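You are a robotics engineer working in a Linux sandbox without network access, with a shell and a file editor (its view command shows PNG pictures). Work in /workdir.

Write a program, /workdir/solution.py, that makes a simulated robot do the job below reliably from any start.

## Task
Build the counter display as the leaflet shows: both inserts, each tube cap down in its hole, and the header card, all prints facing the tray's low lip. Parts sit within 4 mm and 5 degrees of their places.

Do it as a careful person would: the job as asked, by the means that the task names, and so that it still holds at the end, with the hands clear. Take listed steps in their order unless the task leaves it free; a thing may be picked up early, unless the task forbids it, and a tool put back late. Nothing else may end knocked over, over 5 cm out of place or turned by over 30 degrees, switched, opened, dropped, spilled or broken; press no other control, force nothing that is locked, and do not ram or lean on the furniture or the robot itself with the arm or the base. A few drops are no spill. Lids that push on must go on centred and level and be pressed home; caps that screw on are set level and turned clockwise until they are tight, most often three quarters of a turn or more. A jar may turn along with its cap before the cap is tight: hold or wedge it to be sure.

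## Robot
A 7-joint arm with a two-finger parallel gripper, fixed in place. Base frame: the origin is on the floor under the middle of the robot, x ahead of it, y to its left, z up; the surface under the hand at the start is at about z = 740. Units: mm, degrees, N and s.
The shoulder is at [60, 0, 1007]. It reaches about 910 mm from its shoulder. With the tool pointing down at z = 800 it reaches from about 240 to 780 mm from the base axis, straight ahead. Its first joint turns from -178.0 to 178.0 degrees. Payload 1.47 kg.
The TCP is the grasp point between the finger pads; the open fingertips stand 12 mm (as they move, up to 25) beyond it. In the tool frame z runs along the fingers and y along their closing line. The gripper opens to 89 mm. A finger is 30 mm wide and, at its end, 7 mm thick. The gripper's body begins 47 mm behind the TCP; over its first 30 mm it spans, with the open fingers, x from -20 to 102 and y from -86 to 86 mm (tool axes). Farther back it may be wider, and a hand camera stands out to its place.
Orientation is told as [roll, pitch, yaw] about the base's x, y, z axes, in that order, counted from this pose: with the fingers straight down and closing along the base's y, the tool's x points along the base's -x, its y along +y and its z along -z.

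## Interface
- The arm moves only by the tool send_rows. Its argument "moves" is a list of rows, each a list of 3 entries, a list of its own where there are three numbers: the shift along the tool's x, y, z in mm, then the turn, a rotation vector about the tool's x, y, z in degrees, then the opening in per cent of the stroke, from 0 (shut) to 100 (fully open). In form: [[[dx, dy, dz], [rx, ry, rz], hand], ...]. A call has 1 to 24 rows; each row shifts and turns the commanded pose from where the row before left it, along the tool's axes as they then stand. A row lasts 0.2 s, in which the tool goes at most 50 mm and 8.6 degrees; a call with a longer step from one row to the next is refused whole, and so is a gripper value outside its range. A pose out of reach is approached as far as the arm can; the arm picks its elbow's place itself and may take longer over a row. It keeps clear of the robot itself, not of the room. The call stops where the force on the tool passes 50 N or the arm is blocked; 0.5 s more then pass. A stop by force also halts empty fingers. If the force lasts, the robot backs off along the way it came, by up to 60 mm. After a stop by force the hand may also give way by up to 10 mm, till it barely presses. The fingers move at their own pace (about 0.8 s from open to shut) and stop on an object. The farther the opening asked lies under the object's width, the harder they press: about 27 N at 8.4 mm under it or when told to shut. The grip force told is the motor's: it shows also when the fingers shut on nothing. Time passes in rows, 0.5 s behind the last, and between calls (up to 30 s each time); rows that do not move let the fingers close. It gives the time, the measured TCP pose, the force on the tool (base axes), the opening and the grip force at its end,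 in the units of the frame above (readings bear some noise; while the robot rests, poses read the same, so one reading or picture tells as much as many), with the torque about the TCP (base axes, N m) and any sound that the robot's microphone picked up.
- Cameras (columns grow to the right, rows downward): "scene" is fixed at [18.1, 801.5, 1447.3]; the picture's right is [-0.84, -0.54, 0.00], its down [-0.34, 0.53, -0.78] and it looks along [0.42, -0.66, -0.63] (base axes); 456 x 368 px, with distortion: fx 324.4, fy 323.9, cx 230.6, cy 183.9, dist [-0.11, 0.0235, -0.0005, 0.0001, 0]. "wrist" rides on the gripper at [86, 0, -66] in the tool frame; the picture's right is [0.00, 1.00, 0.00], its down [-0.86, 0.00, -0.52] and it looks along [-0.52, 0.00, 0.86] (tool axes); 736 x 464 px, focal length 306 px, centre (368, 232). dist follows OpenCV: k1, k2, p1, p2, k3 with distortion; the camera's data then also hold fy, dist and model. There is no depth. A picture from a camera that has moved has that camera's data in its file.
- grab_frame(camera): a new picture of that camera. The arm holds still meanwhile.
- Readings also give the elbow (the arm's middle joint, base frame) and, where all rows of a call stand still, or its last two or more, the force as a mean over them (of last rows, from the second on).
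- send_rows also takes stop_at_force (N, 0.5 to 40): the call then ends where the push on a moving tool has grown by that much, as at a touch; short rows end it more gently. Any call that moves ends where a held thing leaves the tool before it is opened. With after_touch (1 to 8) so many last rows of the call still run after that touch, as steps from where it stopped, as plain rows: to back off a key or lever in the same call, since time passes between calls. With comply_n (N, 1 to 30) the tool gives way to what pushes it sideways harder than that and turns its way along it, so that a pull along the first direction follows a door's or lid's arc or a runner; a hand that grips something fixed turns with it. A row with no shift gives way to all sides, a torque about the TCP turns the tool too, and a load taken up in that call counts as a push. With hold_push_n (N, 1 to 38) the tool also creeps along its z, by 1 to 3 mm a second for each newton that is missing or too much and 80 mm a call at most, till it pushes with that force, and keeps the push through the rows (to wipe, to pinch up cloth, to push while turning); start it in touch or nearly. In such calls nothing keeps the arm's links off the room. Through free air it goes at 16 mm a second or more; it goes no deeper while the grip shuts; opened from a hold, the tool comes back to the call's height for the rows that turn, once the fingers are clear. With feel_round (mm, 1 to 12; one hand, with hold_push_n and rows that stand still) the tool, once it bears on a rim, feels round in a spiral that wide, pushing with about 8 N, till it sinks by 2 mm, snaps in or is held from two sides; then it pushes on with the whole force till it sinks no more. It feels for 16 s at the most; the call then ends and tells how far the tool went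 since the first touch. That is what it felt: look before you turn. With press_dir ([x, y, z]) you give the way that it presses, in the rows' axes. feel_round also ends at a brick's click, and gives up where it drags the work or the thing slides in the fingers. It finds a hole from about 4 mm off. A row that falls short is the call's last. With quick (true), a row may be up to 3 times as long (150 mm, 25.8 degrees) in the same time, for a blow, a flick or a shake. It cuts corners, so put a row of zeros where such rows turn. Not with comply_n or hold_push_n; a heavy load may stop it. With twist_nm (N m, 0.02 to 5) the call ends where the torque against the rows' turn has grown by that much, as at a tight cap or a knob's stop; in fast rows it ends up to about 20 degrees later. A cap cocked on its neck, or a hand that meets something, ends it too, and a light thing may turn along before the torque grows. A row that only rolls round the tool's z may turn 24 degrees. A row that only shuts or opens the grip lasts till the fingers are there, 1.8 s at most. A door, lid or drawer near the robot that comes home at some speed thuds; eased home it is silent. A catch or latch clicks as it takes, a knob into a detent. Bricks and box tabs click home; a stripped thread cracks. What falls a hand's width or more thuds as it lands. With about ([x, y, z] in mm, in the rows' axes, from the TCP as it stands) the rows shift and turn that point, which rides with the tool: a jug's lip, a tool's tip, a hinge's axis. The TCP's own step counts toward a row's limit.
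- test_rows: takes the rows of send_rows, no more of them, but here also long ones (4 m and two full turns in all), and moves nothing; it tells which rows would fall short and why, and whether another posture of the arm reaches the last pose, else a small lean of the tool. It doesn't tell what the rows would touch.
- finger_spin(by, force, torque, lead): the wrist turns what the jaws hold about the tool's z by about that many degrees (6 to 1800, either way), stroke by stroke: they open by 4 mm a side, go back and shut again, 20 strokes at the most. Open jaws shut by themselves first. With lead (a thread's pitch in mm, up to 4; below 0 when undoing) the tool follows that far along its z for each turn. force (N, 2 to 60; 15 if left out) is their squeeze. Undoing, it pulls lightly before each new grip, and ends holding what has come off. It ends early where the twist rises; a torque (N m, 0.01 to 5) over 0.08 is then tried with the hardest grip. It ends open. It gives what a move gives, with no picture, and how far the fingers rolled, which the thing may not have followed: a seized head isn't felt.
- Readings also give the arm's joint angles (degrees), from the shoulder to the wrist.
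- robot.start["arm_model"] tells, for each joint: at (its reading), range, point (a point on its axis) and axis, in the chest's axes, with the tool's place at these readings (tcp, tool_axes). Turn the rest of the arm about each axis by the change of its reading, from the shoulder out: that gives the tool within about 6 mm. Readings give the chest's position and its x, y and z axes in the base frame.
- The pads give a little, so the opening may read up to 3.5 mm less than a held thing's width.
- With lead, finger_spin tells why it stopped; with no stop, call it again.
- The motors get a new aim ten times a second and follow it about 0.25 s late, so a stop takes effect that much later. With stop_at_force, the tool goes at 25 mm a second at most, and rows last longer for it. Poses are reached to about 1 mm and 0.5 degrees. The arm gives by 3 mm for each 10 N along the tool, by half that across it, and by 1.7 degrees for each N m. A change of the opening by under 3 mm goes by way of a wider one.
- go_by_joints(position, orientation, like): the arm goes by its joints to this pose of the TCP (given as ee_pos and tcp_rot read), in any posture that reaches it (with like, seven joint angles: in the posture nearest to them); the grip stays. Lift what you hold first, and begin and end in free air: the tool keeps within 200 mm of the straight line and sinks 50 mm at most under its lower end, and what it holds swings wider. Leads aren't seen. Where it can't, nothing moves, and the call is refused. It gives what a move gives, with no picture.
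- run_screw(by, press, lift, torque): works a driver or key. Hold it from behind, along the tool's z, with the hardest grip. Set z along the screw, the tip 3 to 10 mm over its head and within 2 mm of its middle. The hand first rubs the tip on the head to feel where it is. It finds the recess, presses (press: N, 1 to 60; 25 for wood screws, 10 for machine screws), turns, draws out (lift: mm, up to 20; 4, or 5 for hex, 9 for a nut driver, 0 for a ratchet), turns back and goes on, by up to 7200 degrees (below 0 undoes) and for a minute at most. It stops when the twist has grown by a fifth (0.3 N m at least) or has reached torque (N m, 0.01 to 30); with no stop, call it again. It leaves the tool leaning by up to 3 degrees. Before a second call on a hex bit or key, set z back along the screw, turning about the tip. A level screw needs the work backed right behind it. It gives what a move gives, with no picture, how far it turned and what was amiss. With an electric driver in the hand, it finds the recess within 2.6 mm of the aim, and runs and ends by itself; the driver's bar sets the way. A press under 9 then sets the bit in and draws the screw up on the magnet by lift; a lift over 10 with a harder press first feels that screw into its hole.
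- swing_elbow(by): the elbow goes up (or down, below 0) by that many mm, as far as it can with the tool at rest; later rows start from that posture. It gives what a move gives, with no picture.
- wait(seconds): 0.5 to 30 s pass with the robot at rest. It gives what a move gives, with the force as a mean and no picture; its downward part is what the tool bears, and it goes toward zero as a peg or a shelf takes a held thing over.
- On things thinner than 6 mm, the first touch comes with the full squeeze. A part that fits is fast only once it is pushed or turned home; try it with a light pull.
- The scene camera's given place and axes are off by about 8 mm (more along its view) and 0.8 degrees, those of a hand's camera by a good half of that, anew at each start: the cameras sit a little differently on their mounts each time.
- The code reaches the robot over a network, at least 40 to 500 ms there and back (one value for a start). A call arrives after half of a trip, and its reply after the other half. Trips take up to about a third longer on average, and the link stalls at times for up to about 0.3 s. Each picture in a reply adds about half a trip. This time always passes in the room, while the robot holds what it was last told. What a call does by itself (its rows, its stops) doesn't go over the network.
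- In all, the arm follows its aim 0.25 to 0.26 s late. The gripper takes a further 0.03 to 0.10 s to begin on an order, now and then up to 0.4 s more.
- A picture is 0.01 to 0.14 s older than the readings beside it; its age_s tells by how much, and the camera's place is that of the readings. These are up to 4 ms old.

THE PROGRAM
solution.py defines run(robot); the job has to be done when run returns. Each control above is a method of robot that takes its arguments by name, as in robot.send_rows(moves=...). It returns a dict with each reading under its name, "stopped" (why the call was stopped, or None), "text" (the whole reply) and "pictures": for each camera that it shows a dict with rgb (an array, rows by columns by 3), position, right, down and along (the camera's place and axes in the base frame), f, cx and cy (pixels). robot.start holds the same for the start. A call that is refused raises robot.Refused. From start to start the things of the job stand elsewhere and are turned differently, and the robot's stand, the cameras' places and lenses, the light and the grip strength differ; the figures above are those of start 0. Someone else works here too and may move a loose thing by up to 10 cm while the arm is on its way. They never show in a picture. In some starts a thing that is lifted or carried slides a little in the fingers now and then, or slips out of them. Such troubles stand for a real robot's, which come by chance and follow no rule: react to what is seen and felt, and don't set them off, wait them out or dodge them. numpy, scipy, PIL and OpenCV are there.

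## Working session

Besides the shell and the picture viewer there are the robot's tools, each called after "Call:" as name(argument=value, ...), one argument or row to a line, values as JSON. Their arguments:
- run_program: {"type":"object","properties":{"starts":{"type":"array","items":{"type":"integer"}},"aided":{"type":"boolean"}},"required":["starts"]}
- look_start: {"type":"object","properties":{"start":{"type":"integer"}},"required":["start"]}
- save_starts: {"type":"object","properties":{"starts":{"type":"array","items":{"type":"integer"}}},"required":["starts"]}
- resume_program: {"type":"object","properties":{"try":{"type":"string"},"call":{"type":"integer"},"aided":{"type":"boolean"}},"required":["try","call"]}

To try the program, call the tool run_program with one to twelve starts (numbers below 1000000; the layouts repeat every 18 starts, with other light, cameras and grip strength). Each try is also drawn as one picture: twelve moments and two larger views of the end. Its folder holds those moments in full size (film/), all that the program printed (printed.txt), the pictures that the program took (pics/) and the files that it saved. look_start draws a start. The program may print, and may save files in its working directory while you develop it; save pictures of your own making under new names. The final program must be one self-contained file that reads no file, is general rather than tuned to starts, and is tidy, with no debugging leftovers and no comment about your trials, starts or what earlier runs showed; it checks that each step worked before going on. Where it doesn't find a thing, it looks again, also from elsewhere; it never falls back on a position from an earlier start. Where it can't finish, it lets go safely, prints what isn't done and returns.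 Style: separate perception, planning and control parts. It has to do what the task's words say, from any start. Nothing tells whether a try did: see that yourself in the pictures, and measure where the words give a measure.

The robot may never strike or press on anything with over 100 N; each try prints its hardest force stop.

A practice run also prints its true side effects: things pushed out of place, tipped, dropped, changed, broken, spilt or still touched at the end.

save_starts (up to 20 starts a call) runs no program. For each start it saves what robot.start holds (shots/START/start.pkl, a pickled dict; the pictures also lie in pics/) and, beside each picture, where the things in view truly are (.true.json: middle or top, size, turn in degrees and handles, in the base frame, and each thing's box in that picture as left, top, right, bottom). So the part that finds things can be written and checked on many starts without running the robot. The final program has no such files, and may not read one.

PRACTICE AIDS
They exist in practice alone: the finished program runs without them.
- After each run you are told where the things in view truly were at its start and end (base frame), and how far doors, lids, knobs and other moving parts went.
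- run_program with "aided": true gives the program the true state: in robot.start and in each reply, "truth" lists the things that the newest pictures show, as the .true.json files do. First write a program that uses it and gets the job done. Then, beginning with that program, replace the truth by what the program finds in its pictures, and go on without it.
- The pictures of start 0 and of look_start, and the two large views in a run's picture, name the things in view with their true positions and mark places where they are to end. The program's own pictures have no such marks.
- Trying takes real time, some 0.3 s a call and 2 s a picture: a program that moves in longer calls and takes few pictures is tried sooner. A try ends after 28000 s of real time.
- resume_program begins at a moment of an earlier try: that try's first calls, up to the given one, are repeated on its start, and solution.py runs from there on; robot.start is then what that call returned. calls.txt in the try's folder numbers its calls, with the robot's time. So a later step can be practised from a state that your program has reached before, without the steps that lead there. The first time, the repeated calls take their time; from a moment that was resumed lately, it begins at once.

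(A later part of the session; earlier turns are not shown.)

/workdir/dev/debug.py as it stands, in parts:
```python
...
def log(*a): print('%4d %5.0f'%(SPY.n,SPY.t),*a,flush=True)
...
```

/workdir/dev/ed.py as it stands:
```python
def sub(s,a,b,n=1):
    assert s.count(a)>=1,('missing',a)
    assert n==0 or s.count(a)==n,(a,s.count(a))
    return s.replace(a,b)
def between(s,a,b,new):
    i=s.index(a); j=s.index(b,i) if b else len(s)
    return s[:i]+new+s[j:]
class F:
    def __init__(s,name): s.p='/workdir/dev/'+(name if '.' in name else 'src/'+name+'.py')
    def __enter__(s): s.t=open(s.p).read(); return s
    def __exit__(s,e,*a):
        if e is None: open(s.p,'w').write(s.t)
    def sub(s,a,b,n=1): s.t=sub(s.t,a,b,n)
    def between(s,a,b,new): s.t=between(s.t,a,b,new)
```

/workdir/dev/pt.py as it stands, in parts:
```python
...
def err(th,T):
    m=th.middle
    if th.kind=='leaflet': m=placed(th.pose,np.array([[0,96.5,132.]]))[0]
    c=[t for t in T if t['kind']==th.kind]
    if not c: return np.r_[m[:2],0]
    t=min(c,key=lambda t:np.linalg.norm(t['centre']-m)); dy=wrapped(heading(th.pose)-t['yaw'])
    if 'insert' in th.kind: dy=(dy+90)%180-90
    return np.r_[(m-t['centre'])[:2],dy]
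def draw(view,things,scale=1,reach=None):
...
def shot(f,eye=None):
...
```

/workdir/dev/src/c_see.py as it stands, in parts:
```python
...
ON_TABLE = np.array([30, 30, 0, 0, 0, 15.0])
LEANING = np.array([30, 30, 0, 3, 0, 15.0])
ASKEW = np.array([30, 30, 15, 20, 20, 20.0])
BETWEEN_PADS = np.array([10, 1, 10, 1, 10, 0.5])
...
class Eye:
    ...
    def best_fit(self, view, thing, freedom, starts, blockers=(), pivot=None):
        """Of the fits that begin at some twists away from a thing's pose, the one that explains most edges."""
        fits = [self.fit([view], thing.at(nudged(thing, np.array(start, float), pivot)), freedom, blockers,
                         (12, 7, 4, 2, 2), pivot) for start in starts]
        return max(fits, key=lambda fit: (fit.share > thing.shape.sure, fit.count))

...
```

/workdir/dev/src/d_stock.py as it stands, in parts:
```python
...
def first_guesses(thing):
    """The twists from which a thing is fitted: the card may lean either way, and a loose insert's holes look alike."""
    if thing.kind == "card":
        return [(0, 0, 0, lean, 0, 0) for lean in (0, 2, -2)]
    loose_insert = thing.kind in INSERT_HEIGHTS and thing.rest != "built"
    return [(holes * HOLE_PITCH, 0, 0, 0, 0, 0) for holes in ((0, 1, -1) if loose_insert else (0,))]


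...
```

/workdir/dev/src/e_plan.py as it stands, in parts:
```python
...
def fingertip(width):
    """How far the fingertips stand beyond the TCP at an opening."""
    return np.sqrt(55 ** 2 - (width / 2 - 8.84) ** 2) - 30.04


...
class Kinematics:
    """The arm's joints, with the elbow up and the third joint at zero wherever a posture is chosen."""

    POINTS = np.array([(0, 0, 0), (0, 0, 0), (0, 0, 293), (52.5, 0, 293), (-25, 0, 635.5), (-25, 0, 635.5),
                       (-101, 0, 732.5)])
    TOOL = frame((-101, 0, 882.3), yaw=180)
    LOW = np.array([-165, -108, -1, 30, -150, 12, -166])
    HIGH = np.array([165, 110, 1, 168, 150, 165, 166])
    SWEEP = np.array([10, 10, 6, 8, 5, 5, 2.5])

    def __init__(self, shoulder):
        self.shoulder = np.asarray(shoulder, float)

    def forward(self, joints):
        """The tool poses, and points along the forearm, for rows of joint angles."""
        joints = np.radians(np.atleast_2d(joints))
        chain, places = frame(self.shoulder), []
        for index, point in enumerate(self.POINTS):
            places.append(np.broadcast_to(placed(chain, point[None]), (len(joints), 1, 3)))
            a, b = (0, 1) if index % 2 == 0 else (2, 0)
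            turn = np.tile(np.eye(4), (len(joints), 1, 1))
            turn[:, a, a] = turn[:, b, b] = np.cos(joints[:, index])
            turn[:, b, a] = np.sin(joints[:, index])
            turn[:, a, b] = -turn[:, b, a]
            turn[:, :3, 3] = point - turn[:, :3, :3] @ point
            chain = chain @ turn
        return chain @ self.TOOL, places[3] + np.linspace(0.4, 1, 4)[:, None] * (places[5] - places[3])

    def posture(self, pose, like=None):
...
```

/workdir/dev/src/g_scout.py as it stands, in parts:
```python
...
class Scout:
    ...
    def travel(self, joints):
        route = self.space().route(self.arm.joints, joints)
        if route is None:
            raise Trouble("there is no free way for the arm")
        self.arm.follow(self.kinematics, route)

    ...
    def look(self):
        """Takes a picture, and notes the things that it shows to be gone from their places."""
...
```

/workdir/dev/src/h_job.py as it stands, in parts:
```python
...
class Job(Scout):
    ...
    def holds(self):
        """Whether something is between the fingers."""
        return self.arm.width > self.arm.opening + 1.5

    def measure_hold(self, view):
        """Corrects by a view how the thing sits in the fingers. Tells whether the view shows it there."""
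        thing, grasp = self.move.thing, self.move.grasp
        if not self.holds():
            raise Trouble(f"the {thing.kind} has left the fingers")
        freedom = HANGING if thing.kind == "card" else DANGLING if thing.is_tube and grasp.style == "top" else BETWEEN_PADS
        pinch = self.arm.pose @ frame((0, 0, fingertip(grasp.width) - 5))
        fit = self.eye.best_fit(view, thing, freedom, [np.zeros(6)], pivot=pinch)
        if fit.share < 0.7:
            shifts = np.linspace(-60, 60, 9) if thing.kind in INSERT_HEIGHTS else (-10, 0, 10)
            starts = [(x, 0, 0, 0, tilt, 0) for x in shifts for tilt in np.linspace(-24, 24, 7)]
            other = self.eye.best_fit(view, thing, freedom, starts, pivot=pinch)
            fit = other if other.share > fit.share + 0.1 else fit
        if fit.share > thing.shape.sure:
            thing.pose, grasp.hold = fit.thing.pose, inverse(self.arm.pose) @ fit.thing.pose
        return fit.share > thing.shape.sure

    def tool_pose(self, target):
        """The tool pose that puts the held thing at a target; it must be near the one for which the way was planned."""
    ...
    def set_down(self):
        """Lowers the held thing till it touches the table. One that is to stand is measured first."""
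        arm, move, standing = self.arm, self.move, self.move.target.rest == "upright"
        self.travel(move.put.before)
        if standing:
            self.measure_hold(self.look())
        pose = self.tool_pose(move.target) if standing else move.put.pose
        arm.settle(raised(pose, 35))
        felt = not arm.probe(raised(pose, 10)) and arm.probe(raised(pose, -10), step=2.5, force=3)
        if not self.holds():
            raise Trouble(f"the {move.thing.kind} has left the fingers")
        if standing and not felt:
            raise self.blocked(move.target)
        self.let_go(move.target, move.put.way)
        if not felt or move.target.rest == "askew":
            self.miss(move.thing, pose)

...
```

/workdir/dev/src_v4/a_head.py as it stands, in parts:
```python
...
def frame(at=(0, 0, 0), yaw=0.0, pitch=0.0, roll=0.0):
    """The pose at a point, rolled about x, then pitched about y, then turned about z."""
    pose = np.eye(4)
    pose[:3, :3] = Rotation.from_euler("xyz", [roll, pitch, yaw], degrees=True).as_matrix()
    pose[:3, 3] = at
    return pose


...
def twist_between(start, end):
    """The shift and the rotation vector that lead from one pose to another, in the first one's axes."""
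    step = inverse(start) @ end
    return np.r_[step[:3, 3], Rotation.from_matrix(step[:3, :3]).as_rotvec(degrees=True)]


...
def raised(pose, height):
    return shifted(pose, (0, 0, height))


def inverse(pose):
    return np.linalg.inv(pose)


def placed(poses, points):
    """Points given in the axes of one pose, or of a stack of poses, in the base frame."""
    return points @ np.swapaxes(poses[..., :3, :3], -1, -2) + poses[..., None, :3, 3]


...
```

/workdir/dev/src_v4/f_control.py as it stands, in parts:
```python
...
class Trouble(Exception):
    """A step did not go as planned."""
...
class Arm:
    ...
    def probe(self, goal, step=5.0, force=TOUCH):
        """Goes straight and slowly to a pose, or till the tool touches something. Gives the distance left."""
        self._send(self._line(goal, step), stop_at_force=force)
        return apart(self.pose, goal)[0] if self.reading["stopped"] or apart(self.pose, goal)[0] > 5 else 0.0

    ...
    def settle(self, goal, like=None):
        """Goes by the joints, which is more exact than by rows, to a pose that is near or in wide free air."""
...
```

```bash
cd /workdir && grep -B4 "969   SHORT" runs/025_start36/log.txt | cut -c1-150; cat > /tmp/a.py <<'E'
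exec(open('/workdir/dev/pt.py').read())
import re
kin=Kinematics((60,0,1007))
def link(q,n):
    q=np.radians(q); chain=frame(kin.shoulder)
    for i,p in enumerate(kin.POINTS[:n]):
        R=np.eye(4); R[:3,:3]=Rotation.from_rotvec(q[i]*np.array([0,0,1.] if i%2==0 else [0,1.,0])).as_matrix(); R[:3,3]=p-R[:3,:3]@p; chain=chain@R
    return chain@frame(kin.POINTS[5])
k=re.findall(r'hold p(\d+)[^\n]*\n[^\n]*969   SHORT',open('/workdir/runs/025_start36/log.txt').read())[0]
for q,f in (([5.9,69.3,3.9,58.0,56.5,95.4,-133.7],'031_start53/p035'),([1.7,73.4,4.2,46.3,54.4,103.6,-128.1],'031_start53/p035'),([7.4,52.2,5.0,85.7,52.8,91.6,-143.6],'031_start53/p062'),([6.6,46.9,5.9,88.2,52.9,93.9,-140.2],'031_start53/p062'),([24.3,52.8,6.3,85.7,52.3,90.4,-143.9],'025_start36/p'+k),([20.3,54.1,5.5,78.8,49.6,97.7,-140.3],'025_start36/p'+k)):
    v=shot('/workdir/runs/%s.pkl'%f); L=link(q,5); print(f,'y axis',L[:3,1])
    for t in v.things:
        if t.rest=='built' and t.is_tube:
            P=placed(inverse(L)@t.pose,np.array([[-19,0,100],[19,0,100.]]))
            if np.hypot(P[:,0],P[:,1]).min()<125: print('   ',P.round().tolist())
E
python3 /tmp/a.py; python3 - <<'E'
import cv2,numpy as np,glob
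fs=sorted(glob.glob('/workdir/runs/031_start53/film/*.png'))
im=[cv2.imread(f) for f in fs]; print(im[0].shape)
cv2.imwrite('/workdir/view/a.png',cv2.resize(np.vstack([np.hstack([x[20:260,60:340] for x in im[i:i+4]]) for i in (1,5)]),None,fx=1.35,fy=1.35,interpolation=cv2.INTER_CUBIC))
E
```

```text
 549   936 take green tube lying [321.  442.3 748.5] -> upright [362.1 427.8 790.5] flanks cost 12/0/39
 554   945   refit p072 green tube True 0.79 moved [-0.1 -0.3 -0.2] err [-0.1 -0.1  0.5 -0.5] tilt 98
 559   953   took w 32.0
 564   963   hold p073 True 0.94 [-0.1 -0.1 -1.5 -0.5  0.2 -0.2] err [-0.   0.6 -0.7 -0.3] tilt 0 w 32.0
 567   969   SHORT 8 [np.float64(8.0), np.float64(7.0), np.float64(7.0), np.float64(7.0), np.float64(8.0), np.float64(9.0), np.float64(11.0), np.float
031_start53/p035 y axis [0.44 0.57 0.7 ]
    [[79.0, -106.0, -113.0], [57.0, -93.0, -85.0]]
    [[52.0, -90.0, -78.0], [30.0, -77.0, -49.0]]
031_start53/p035 y axis [0.37 0.55 0.75]
    [[97.0, -84.0, -97.0], [79.0, -73.0, -65.0]]
031_start53/p062 y axis [0.48 0.66 0.58]
    [[60.0, -109.0, -27.0], [33.0, -95.0, -4.0]]
    [[-5.0, -75.0, 30.0], [-32.0, -61.0, 54.0]]
    [[27.0, -92.0, 2.0], [0.0, -78.0, 26.0]]
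031_start53/p062 y axis [0.45 0.65 0.61]
    [[72.0, -128.0, -3.0], [46.0, -115.0, 22.0]]
    [[8.0, -97.0, 57.0], [-18.0, -84.0, 82.0]]
    [[39.0, -112.0, 28.0], [13.0, -99.0, 52.0]]
025_start36/p073 y axis [0.26 0.78 0.58]
    [[-7.0, -135.0, -23.0], [12.0, -105.0, -8.0]]
    [[17.0, -98.0, -5.0], [35.0, -68.0, 10.0]]
025_start36/p073 y axis [0.23 0.76 0.61]
    [[47.0, -131.0, -27.0], [67.0, -102.0, -14.0]]
    [[72.0, -96.0, -11.0], [93.0, -67.0, 3.0]]
(400, 640, 3)
```

View /workdir/view/a.png

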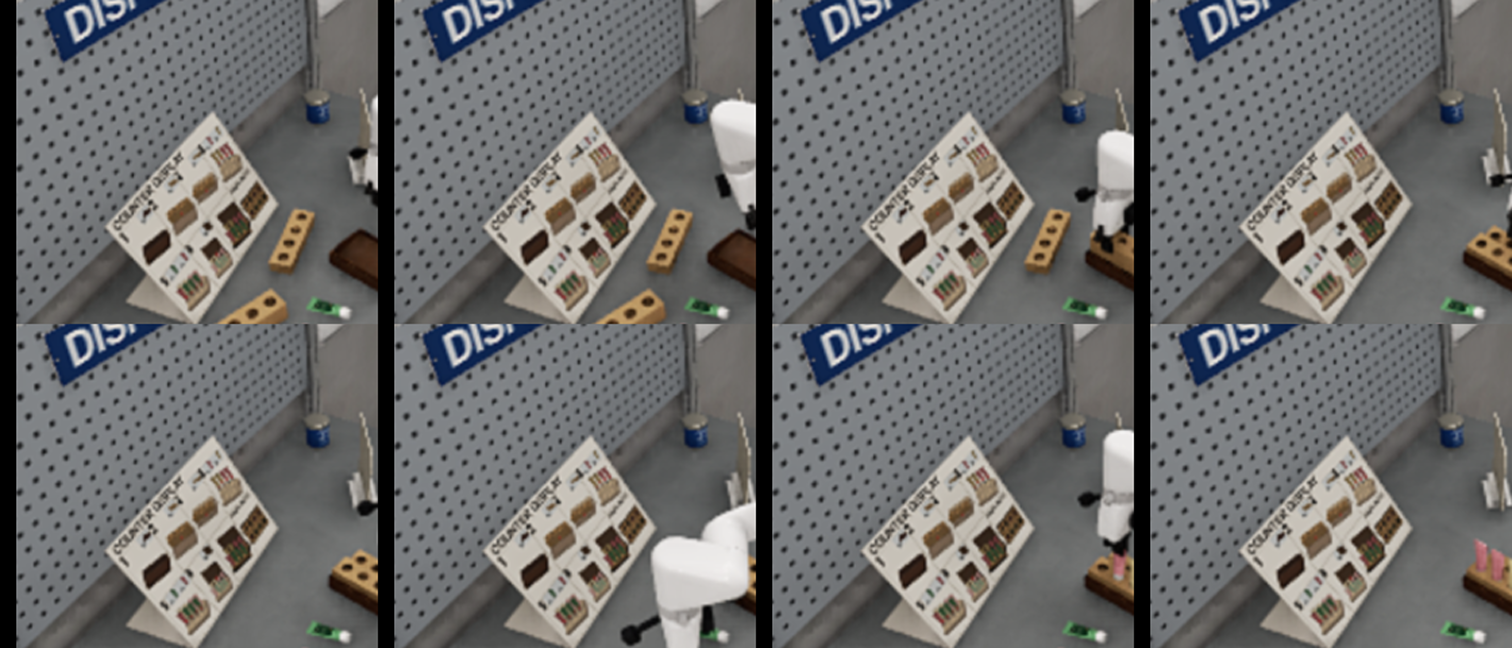

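```bash
cd /workdir && python3 - <<'E'
exec(open('/workdir/dev/ed.py').read())
with F('e_plan') as f:
    f.sub('''    TOOL = frame((-101, 0, 882.3), yaw=180)
''','''    TOOL = frame((-101, 0, 882.3), yaw=180)
    WRIST_HOUSING = POINTS[5] + [(0, -38, 0), (0, -38, -55), (0, -20, -110)]
''')
    f.between('''        """The tool poses, and points along the forearm''','''            a, b = (0, 1) if index''','''        """The tool poses, and the middles of balls that cover the forearm, for rows of joint angles."""
        joints = np.radians(np.atleast_2d(joints))
        chain, links = frame(self.shoulder), []
        for index, point in enumerate(self.POINTS):
            links.append(chain)
''')
    f.sub('''        return chain @ self.TOOL, places[3] + np.linspace(0.4, 1, 4)[:, None] * (places[5] - places[3])
''','''        elbow, wrist = (placed(links[index], self.POINTS[index, None]) for index in (3, 5))
        forearm = elbow + np.linspace(0.4, 1, 4)[:, None] * (wrist - elbow)
        return chain @ self.TOOL, np.concatenate([forearm, placed(links[5], self.WRIST_HOUSING)], axis=1)
''')
with F('c_see') as f:
    f.sub('LEANING = np.array([30, 30, 0, 3, 0, 15.0])','LEANING = np.array([3, 3, 0, 2, 0, 1.0])')
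with F('h_job') as f:
    f.sub('''            starts = [(x, 0, 0, 0, tilt, 0) for x in shifts for tilt in np.linspace(-24, 24, 7)]
''','''            starts = [(x, 0, 0, 0, tilt, 0) for x in shifts for tilt in np.linspace(-24, 24, 7)]
            starts += [(*(-slide * grasp.hold[:3, 2]), 0, tilt, 0) for slide in (12, 24, 36, 48) for tilt in (-12, 0, 12)
                       if grasp.style != "top"]
''')
    f.between('''        """Lowers the held thing till it touches the table.''','''        if not self.holds():
            raise Trouble(f"the {move.thing.kind} has left''','''        """Lowers the held thing till it touches the table. One that is to stand is measured first."""
        arm, move = self.arm, self.move
        self.travel(move.put.before)
        measured = move.target.rest == "upright" and self.measure_hold(self.look())
        pose = self.tool_pose(move.target) if measured else move.put.pose
        arm.settle(raised(pose, max(12, arm.pose[2, 3] - pose[2, 3])))
        felt = not arm.probe(raised(pose, 10)) and arm.probe(raised(pose, -10), step=2.5, force=3)
''')
    f.sub('''        if standing and not felt:
''','''        if not felt and (measured or move.thing.kind == "card"):
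''')
E
cat > /tmp/a.py <<'E'
exec(open('/workdir/dev/pt.py').read())
v=shot('/workdir/runs/024_start1/p091.pkl'); c=v.get('card')
for s in first_guesses(c):
    fit=v.eye.best_fit(v,c,LEANING,[s],[t for t in v.things if t is not c]); print(s,fit.count,fit.share,err(fit.thing,v.truth),twist_between(c.pose,fit.thing.pose))
cv2.imwrite('/workdir/view/a.png',np.hstack([draw(v,[x],2,r)[:,600:900] for x,r in ((c,7),(fit.thing,2))]+[cv2.resize(v.d['pic']['rgb'][:,:,::-1],None,fx=2,fy=2)[:,600:900]]))
v=shot('/workdir/runs/031_start37/p046.pkl'); t=v.held; hold=v.d['hold']; pinch=v.d['tool']@frame((0,0,fingertip(31)-5))
for sl in (0,12,24,36,48):
    fit=v.eye.best_fit(v,t,BETWEEN_PADS,[(*(-sl*hold[:3,2]),0,tilt,0) for tilt in (-12,0,12)],pivot=pinch); print(sl,fit.count,fit.share,fit.thing.middle,[x['centre'] for x in v.truth if x['kind']==t.kind])
E
python3 /tmp/a.py
```

```text
(0, 0, 0, 0, 0, 0) 34 0.7906976744186046 [-0.94  0.37 -0.77] [ 0.13 -1.1   0.03  0.07 -0.03 -0.97]
(0, 0, 0, 2, 0, 0) 40 0.5128205128205128 [-2.05  4.05 -1.11] [-2.94 -3.25  0.1   0.12 -0.06 -1.31]
(0, 0, 0, -2, 0, 0) 60 0.7692307692307693 [ 0.07  0.12 -0.03] [-0.   -0.18  0.01  0.01 -0.   -0.22]
0 35 0.19444444444444445 [491.54 210.76 827.54] [[587.0, 294.0, 748.0], [443.0, -231.0, 748.0], [490.0, 216.0, 791.0]]
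12 39 0.2765957446808511 [486.91 217.92 827.64] [[587.0, 294.0, 748.0], [443.0, -231.0, 748.0], [490.0, 216.0, 791.0]]
24 57 0.6063829787234043 [489.39 216.38 796.49] [[587.0, 294.0, 748.0], [443.0, -231.0, 748.0], [490.0, 216.0, 791.0]]
36 46 0.5476190476190477 [489.07 216.29 800.06] [[587.0, 294.0, 748.0], [443.0, -231.0, 748.0], [490.0, 216.0, 791.0]]
48 76 0.76 [489.81 215.81 787.58] [[587.0, 294.0, 748.0], [443.0, -231.0, 748.0], [490.0, 216.0, 791.0]]
```

View /workdir/view/a.png

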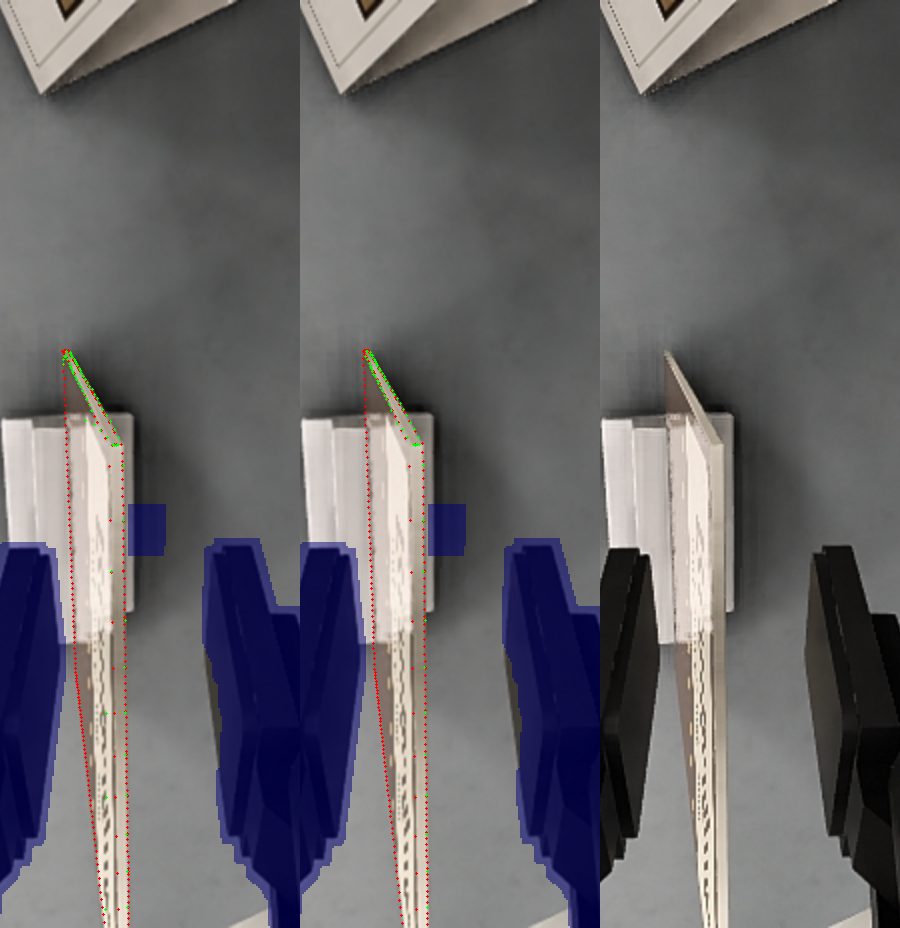

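```bash
cd /workdir; ls dev dev/src; wc -l dev/src/*.py; cat dev/mk.sh; cat dev/src/a_head.py dev/src/b_parts.py
```

```text
dev:
arm2.py
base.py
cal005.pkl
col.py
col2.py
crop.py
crops.py
debug.py
ed.py
fk0.py
geo.py
kin.py
leaf.py
leaf2.py
leaf3.py
lg.sh
meas.py
mk.sh
mont.py
pt.py
sheet.py
show.py
show2.py
slips.py
src
src_v0
src_v1
src_v2
src_v3
src_v4
t.py
t1.py
t10.py
t11.py
t12.py
t13.py
t14.py
t15.py
t2.py
t3.py
t5.py
t6.py
t7.py
t8.py
t9.py

dev/src:
a_head.py
b_parts.py
c_see.py
d_stock.py
e_plan.py
f_control.py
g_scout.py
h_job.py
    95 dev/src/a_head.py
   248 dev/src/b_parts.py
   383 dev/src/c_see.py
   116 dev/src/d_stock.py
   612 dev/src/e_plan.py
   132 dev/src/f_control.py
   236 dev/src/g_scout.py
   370 dev/src/h_job.py
  2192 total
#!/bin/sh
# mk.sh | mk.sh final | mk.sh resume RUNDIR K [END]
cd /workdir; cat dev/src/*.py > solution.py; [ "$1" = final ] || cat dev/debug.py >> solution.py
if [ "$1" = resume ]; then echo "RESUME='/workdir/runs/$2/state$3.pk'; RESUME_END=${4:-11}" >> solution.py; grep "=== FILL $3 " runs/$2/log.txt; fi
python3 -m py_compile solution.py; python3 -m pyflakes solution.py 2>/dev/null | head; rm -rf __pycache__
[ -n "$DROPS" ] && echo "DROPS=$DROPS" >> solution.py; true
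"""Builds the counter display: two inserts, eight tubes and the header card go into the tray.

Units are millimetres, degrees and newtons. Poses are 4 x 4 matrices in the base frame.
"""
import collections
import copy
import itertools
from dataclasses import dataclass, field, replace

import cv2
import numpy as np
from scipy.sparse.csgraph import dijkstra
from scipy.spatial.transform import Rotation


# ======================================================================================
# Geometry
# ======================================================================================

UP = np.array([0.0, 0, 1])


def frame(at=(0, 0, 0), yaw=0.0, pitch=0.0, roll=0.0):
    """The pose at a point, rolled about x, then pitched about y, then turned about z."""
    pose = np.eye(4)
    pose[:3, :3] = Rotation.from_euler("xyz", [roll, pitch, yaw], degrees=True).as_matrix()
    pose[:3, 3] = at
    return pose


def twisted(twist):
    """The pose of a shift and a rotation vector."""
    pose = np.eye(4)
    pose[:3, :3] = Rotation.from_rotvec(twist[3:6], degrees=True).as_matrix()
    pose[:3, 3] = twist[:3]
    return pose


def twist_between(start, end):
    """The shift and the rotation vector that lead from one pose to another, in the first one's axes."""
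    step = inverse(start) @ end
    return np.r_[step[:3, 3], Rotation.from_matrix(step[:3, :3]).as_rotvec(degrees=True)]


def apart(one, other):
    """The distance and the angle between two poses."""
    twist = twist_between(one, other)
    return np.linalg.norm(twist[:3]), np.linalg.norm(twist[3:])


def shifted(pose, shift):
    moved = pose.copy()
    moved[:3, 3] += shift
    return moved


def raised(pose, height):
    return shifted(pose, (0, 0, height))


def inverse(pose):
    return np.linalg.inv(pose)


def placed(poses, points):
    """Points given in the axes of one pose, or of a stack of poses, in the base frame."""
    return points @ np.swapaxes(poses[..., :3, :3], -1, -2) + poses[..., None, :3, 3]


def heading(pose):
    """The azimuth of a pose's x axis."""
    return np.degrees(np.arctan2(pose[1, 0], pose[0, 0]))


def wrapped(angle):
    return (angle + 180) % 360 - 180


def unit(vectors):
    return vectors / np.maximum(np.linalg.norm(vectors, axis=-1, keepdims=True), 1e-9)


def lattice(xs, ys, zs):
    return np.array(list(itertools.product(xs, ys, zs)), float)


def circle(radius, centre, count=24):
    angles = np.linspace(0, 2 * np.pi, count, endpoint=False)
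    return np.c_[np.cos(angles), np.sin(angles), 0 * angles] * radius + centre


def ramp(values, low, high):
    return np.clip((values - low) / (high - low), 0, 1)


# ======================================================================================
# The parts and the leaflet's plan
# ======================================================================================
# A part's origin is the middle of its underside, z is up and the print faces -y.
# The underside of a tube is its cap.

TABLE_HEIGHT = 740.0
TRAY_FLOOR, TRAY_RIM = 4.0, 38.0
WELL_FRONT, WELL_BACK, SLOT_MIDDLE = -60.4, 53.7, 58.7
INSERT_LENGTH, INSERT_WIDTH = 189.0, 55.0
INSERT_HEIGHTS = {"tall insert": 54.0, "low insert": 32.0}
INSERT_PLACES = {"tall insert": WELL_BACK - 28.4, "low insert": WELL_FRONT + 29.2}
HOLE_PITCH, HOLE_RADIUS, HOLE_DEPTH = 47.0, 13.4, 18.0
HOLE_XS = HOLE_PITCH * np.array([-1.5, -0.5, 0.5, 1.5])
TUBE_LENGTH, CRIMP_WIDTH, CAP_RADIUS, CAP_HEIGHT = 100.0, 38.0, 12.0, 17.5
CARD_WIDTH, CARD_HEIGHT, CARD_THICKNESS, CARD_FOOT = 189.0, 200.0, 2.8, 8.0
TUBE_ROWS = {"tall insert": ("cream", "cream", "pink", "pink"), "low insert": ("pink", "green", "green", "green")}


@dataclass
class Patch:
    """Points that show a colour, or any other colour, to a camera on the side that they face."""
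    colour: str
    points: np.ndarray
    shown: bool = True
    facing: tuple = None


@dataclass
class Rim:
    """Points on the border of a coloured surface, with the directions out of it and in which it faces.

    In pictures the colour ends there, or gives way to a "darker" or "paler" one.
    """
    colour: str
    points: np.ndarray
    outward: np.ndarray
    facing: np.ndarray
    beyond: str = "darker"


@dataclass
class Rest:
    """A way in which a part rests: its pose in the axes of a spot, and the patches that it shows.

    The spot may be raised by several heights and be turned in several ways. The first patch lies
    at the spot and is tried with the print toward the robot; the second is the one that tells most about the turn.
    """
    pose: np.ndarray
    patches: list
    yaws: range
    pitches: range = range(1)
    rolls: range = range(1)
    heights: range = range(1)


@dataclass
class Shape:
    """What a part looks like and which room it takes.

    pieces:  the corners of the convex pieces that make up the part; colour fills its outline
    boxes:   (pose, half size) of boxes that cover it
    rests:   the ways in which it rests, the usual one first
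    grain:   the step in which it is sought
    sure:    the share of its edges that a close view must show for it to be there
    """
    pieces: list
    colour: str
    boxes: list
    rests: dict
    rims: list = field(default_factory=list)
    grain: float = 8.0
    sure: float = 0.55

    def __post_init__(self):
        self.corners = np.vstack(self.pieces)
        self.middle = (self.corners.min(0) + self.corners.max(0)) / 2


def box(xs, ys, zs, pose=np.eye(4)):
    low, high = np.array([xs, ys, zs], float).T
    return pose @ frame((low + high) / 2), (high - low) / 2


def both(half):
    return (-half, half)


def tray_shape():
    side = [(-63.5, 0), (63.5, 0), (63.5, TRAY_RIM), (24, TRAY_RIM), (-63.5, 20)]
    around = np.r_[lattice(both(110), (-45, 0, 45), [25]), lattice((-75, -25, 25, 75), both(75), [25])]
    patches = [Patch("brown", lattice([0], [0], (5, 15))),
               Patch("brown", lattice((-92, -45, 45, 92), (-56, 0, 56), [15])),
               Patch("brown", around, shown=False)]
    boxes = [box(both(99), both(63.5), (0, 20)), box(both(99), (WELL_BACK, 63.5), (0, TRAY_RIM)),
             box((-99, -96), (-30, 63.5), (0, TRAY_RIM)), box((96, 99), (-30, 63.5), (0, TRAY_RIM))]
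    corners = np.array([(x, y, z) for x in both(99) for y, z in side], float)
    return Shape([corners], "brown", boxes, {"upright": Rest(np.eye(4), patches, range(-90, 90, 6))}, sure=0.5)


def insert_shape(height):
    xs, ys = both(INSERT_LENGTH / 2), both(INSERT_WIDTH / 2)
    spokes = circle(1, (0, 0, 0), 32)
    rims = [Rim("tan", HOLE_RADIUS * spokes + (x, 0, height), -spokes, UP) for x in HOLE_XS]
    for sign in both(1):
        rims += [Rim("tan", lattice(np.linspace(-92, 92, 47), [sign * ys[1]], [height]), (0, sign, 0), UP),
                 Rim("tan", lattice([sign * xs[1]], np.linspace(-25, 25, 13), [height]), (sign, 0, 0), UP)]
    around = np.r_[lattice(both(103), (-15, 15), [height]), lattice((-70, 0, 70), both(36), [height])]
    patches = [Patch("tan", lattice([0], [0], [height])),
               Patch("tan", np.r_[lattice((-88, -47, 0, 47, 88), (-21, 21), [height]), lattice(both(47), [0], [height])]),
               Patch("bright tan", lattice(HOLE_XS, both(5), [height]), shown=False),
               Patch("bright tan", around, shown=False)]
    rests = {"upright": Rest(np.eye(4), patches, range(-90, 90, 5)),
             "askew": Rest(frame((0, 0, -height)), patches, range(-90, 90, 9), range(-12, 13, 12), range(-30, 31, 15),
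                           range(int(height), int(height) + 50, 9))}
    return Shape([lattice(xs, ys, (0, height))], "tan", [box(xs, ys, (0, height))], rests, rims, grain=6.0)


def tube_section(height):
    """Half the width and half the thickness of a tube at a height."""
    return np.array([np.interp(height, (CAP_HEIGHT, 93), (CAP_RADIUS, half)) for half in (CRIMP_WIDTH / 2, 0.8)])


def tube_face(xs, zs):
    """Points on a tube's printed face."""
    return np.array([(x, -0.85 * tube_section(z)[1], z) for x in xs for z in zs])


def tube_shape(colour):
    sections = [circle(1, (0, 0, z), 32) * (*tube_section(z), 1) for z in (0, CAP_HEIGHT, 36, 55, 74, 93, TUBE_LENGTH)]
    body = np.r_[tube_face(both(6), (30, 45)), tube_face(both(9), (60, 75))]
    beside = np.r_[lattice(both(20), [0], (10, 40)), lattice(both(25), [0], (70, 95)), lattice(both(8), [0], [109])]
    lying = [Patch(colour + " print", tube_face((-8, 0, 8), (42, 50, 58))), Patch(colour + " print", body),
             Patch(colour, np.r_[tube_face((-12, 0, 12), [90]), tube_face(both(5), [24])]),
             Patch("white", tube_face((-5, 0, 5), (5, 11))), Patch("table", beside),
             Patch(colour, tube_face([0], (-8, 7)), shown=False)]
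    standing = [Patch(colour + " print", lattice([0], [0], (30, 55, 80))), Patch(colour + " print", body * (1, 0, 1)),
                Patch(colour, lattice((-12, 0, 12), [0], [88])),
                Patch(colour, np.r_[lattice([0], both(20), (25, 55)), lattice(both(10), both(12), [95])], shown=False)]
    print_up = frame((0, 0, 8), roll=-98) @ frame((0, 0, -TUBE_LENGTH / 2))
    neck, crimp = Patch(colour + " print", lattice([0], [0], (22, 30))), Patch(colour, lattice([0], [0], (88, 92)))
    aloft = [Patch(colour + " print", lattice([0], [0], (45, 60, 75))), Patch(colour, lattice(both(14), [0], (88, 96))),
             Patch(colour, np.r_[lattice(both(26), [0], [92]), lattice(both(12), [0], [108])], shown=False)]
    rests = {"lying": Rest(print_up, lying, range(-180, 180, 10)),
             "upright": Rest(np.eye(4), standing, range(-90, 90, 10)),
             "askew": Rest(frame(pitch=90) @ frame((0, 0, -90)), [crimp, Patch("white", lattice([0], [0], (4, 12))), neck, *aloft],
                           range(-180, 180, 12), range(-84, 61, 12), range(0, 180, 45), range(3, 140, 6)),
             "wedged": Rest(frame((0, 0, -12)), [neck, crimp, *aloft],
                            range(-90, 90, 20), range(-30, 31, 6), range(-30, 31, 6), range(-6, 9, 7))}
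    boxes = [box(both(15.5), both(12.5), (0, 55)), box(both(CRIMP_WIDTH / 2), both(7.5), (55, TUBE_LENGTH))]
    spokes = circle(1, (0, 0, 0), 32)
    rims = [Rim("coloured", sections[1], -UP, spokes, "paler"), Rim("cap", sections[0], -UP, spokes)]
    return Shape([np.r_[pair] for pair in zip(sections, sections[1:])], "part", boxes, rests, rims, grain=5.0, sure=0.5)


def card_shape():
    xs, ys, front = both(CARD_WIDTH / 2), both(CARD_THICKNESS / 2), (0, -1, 0)
    patches = [Patch("card", lattice([0], [0], (55, 90)), facing=front),
               Patch("card", lattice((-84, -40, 40, 84), [0], (55, 90)), facing=front),
               Patch("card", lattice(both(80), [0], (10, 25)), facing=front),
               Patch("card", lattice(both(106), [0], (20, 60, 100)), shown=False, facing=front),
               Patch("pale", lattice(np.linspace(-80, 80, 7), [-3], (160, 188)), facing=front),
               Patch("white", lattice((-48, -16, 16, 48), [-16], [12]))]
    rims = [Rim("lit board", lattice(np.linspace(-90, 90, 16), [y], [CARD_HEIGHT]), (0, np.sign(y), 0), UP) for y in ys]
    for x in xs:
        end, across = (np.sign(x), 0, 0), np.linspace(-0.6, 0.6, 4)
        rims += [*[Rim("board", lattice([x], [y], np.arange(10, CARD_HEIGHT, 8)), (0, np.sign(y), 0), end) for y in ys],
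                 Rim("board", lattice([x], across, [0]), -UP, end),
                 Rim("board", lattice([x], across, [CARD_HEIGHT]), UP, end, "paler")]
    return Shape([lattice(xs, ys, (0, CARD_HEIGHT))], "print", [box(xs, ys, (0, CARD_HEIGHT))],
                 {"upright": Rest(frame((0, 0, CARD_FOOT), roll=2), patches, range(-180, 180, 5))}, rims, sure=0.3)


def block_shape():
    xs, ys = both(60), both(35)
    return Shape([lattice(xs, ys, (0, 34))], "white", [box(xs, ys, (0, 34))], {})


def obstacle_shape():
    return Shape([lattice(both(40), both(40), (0, 60))], "part", [box(both(40), both(40), (0, 60))], {})


def leaflet_shape():
    slant = frame(roll=-27)
    sheet = lambda xs, zs: placed(slant, lattice(xs, [0], zs))
    patches = [Patch("table", lattice([0], [-14], [0])),
               Patch("paper", sheet(np.linspace(-195, 195, 9), [9])),
               Patch("paper", sheet(both(198), (40, 80, 120))),
               Patch("coloured", sheet((35, 50, 65, 130, 150, 170), (42, 58))),
               Patch("table", lattice(np.linspace(-195, 195, 7), [-14], [0])),
               *[Patch("table", sheet([x], (3, 12, 21, 30))) for x in both(226)]]
    corners = np.r_[sheet(both(210), (0, 297)), lattice(both(210), [193], [0])]
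    boxes = [box(both(210), (0, 60), (0, 297), slant), box(both(210), (60, 193), (0, 110))]
    return Shape([corners], "paper", boxes, {"upright": Rest(np.eye(4), patches, range(-135, -45, 3))}, grain=10.0)


def tin_shape():
    patches = [Patch("blue", lattice([0], [0], (15, 35))), Patch("blue", circle(22, (0, 0, 20), 8)),
               Patch("blue", circle(55, (0, 0, 5), 8), shown=False)]
    corners = np.r_[circle(35, (0, 0, 0)), circle(35, (0, 0, 110))]
    return Shape([corners], "part", [box(both(40), both(40), (0, 120))], {"upright": Rest(np.eye(4), patches, range(1))})


SHAPES = {"tray": tray_shape(), "card": card_shape(), "block": block_shape(), "leaflet": leaflet_shape(),
          "tin": tin_shape(), "obstacle": obstacle_shape(),
          **{name: insert_shape(height) for name, height in INSERT_HEIGHTS.items()},
          **{colour + " tube": tube_shape(colour) for colour in ("cream", "pink", "green")}}


@dataclass(eq=False)
class Thing:
    """A part in the room. rest is how it rests, or "held", or "built" once in the display.

    riders are things that move with it, with their poses in its axes.
    """
    kind: str
    pose: np.ndarray
    rest: str = "upright"
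    riders: tuple = ()

    @property
    def shape(self):
        return SHAPES[self.kind]

    @property
    def middle(self):
        return placed(self.pose, self.shape.middle[None])[0]

    @property
    def is_tube(self):
        return self.kind.endswith("tube")

    def at(self, pose, rest=None):
        return replace(self, pose=pose, rest=rest or self.rest)


def block_of(card):
    """The slotted block in which a card stands."""
    level = frame((*card.pose[:2, 3], card.pose[2, 3] - CARD_FOOT), heading(card.pose))
    return Thing("block", level)


def solids(things):
    """The boxes that cover some things: poses that map into each box's axes, and half sizes."""
    boxes = [(inverse(thing.pose @ pose), half) for thing in things for pose, half in thing.shape.boxes]
    return np.reshape([pose for pose, _ in boxes], (-1, 4, 4)), np.reshape([half for _, half in boxes], (-1, 3))
```

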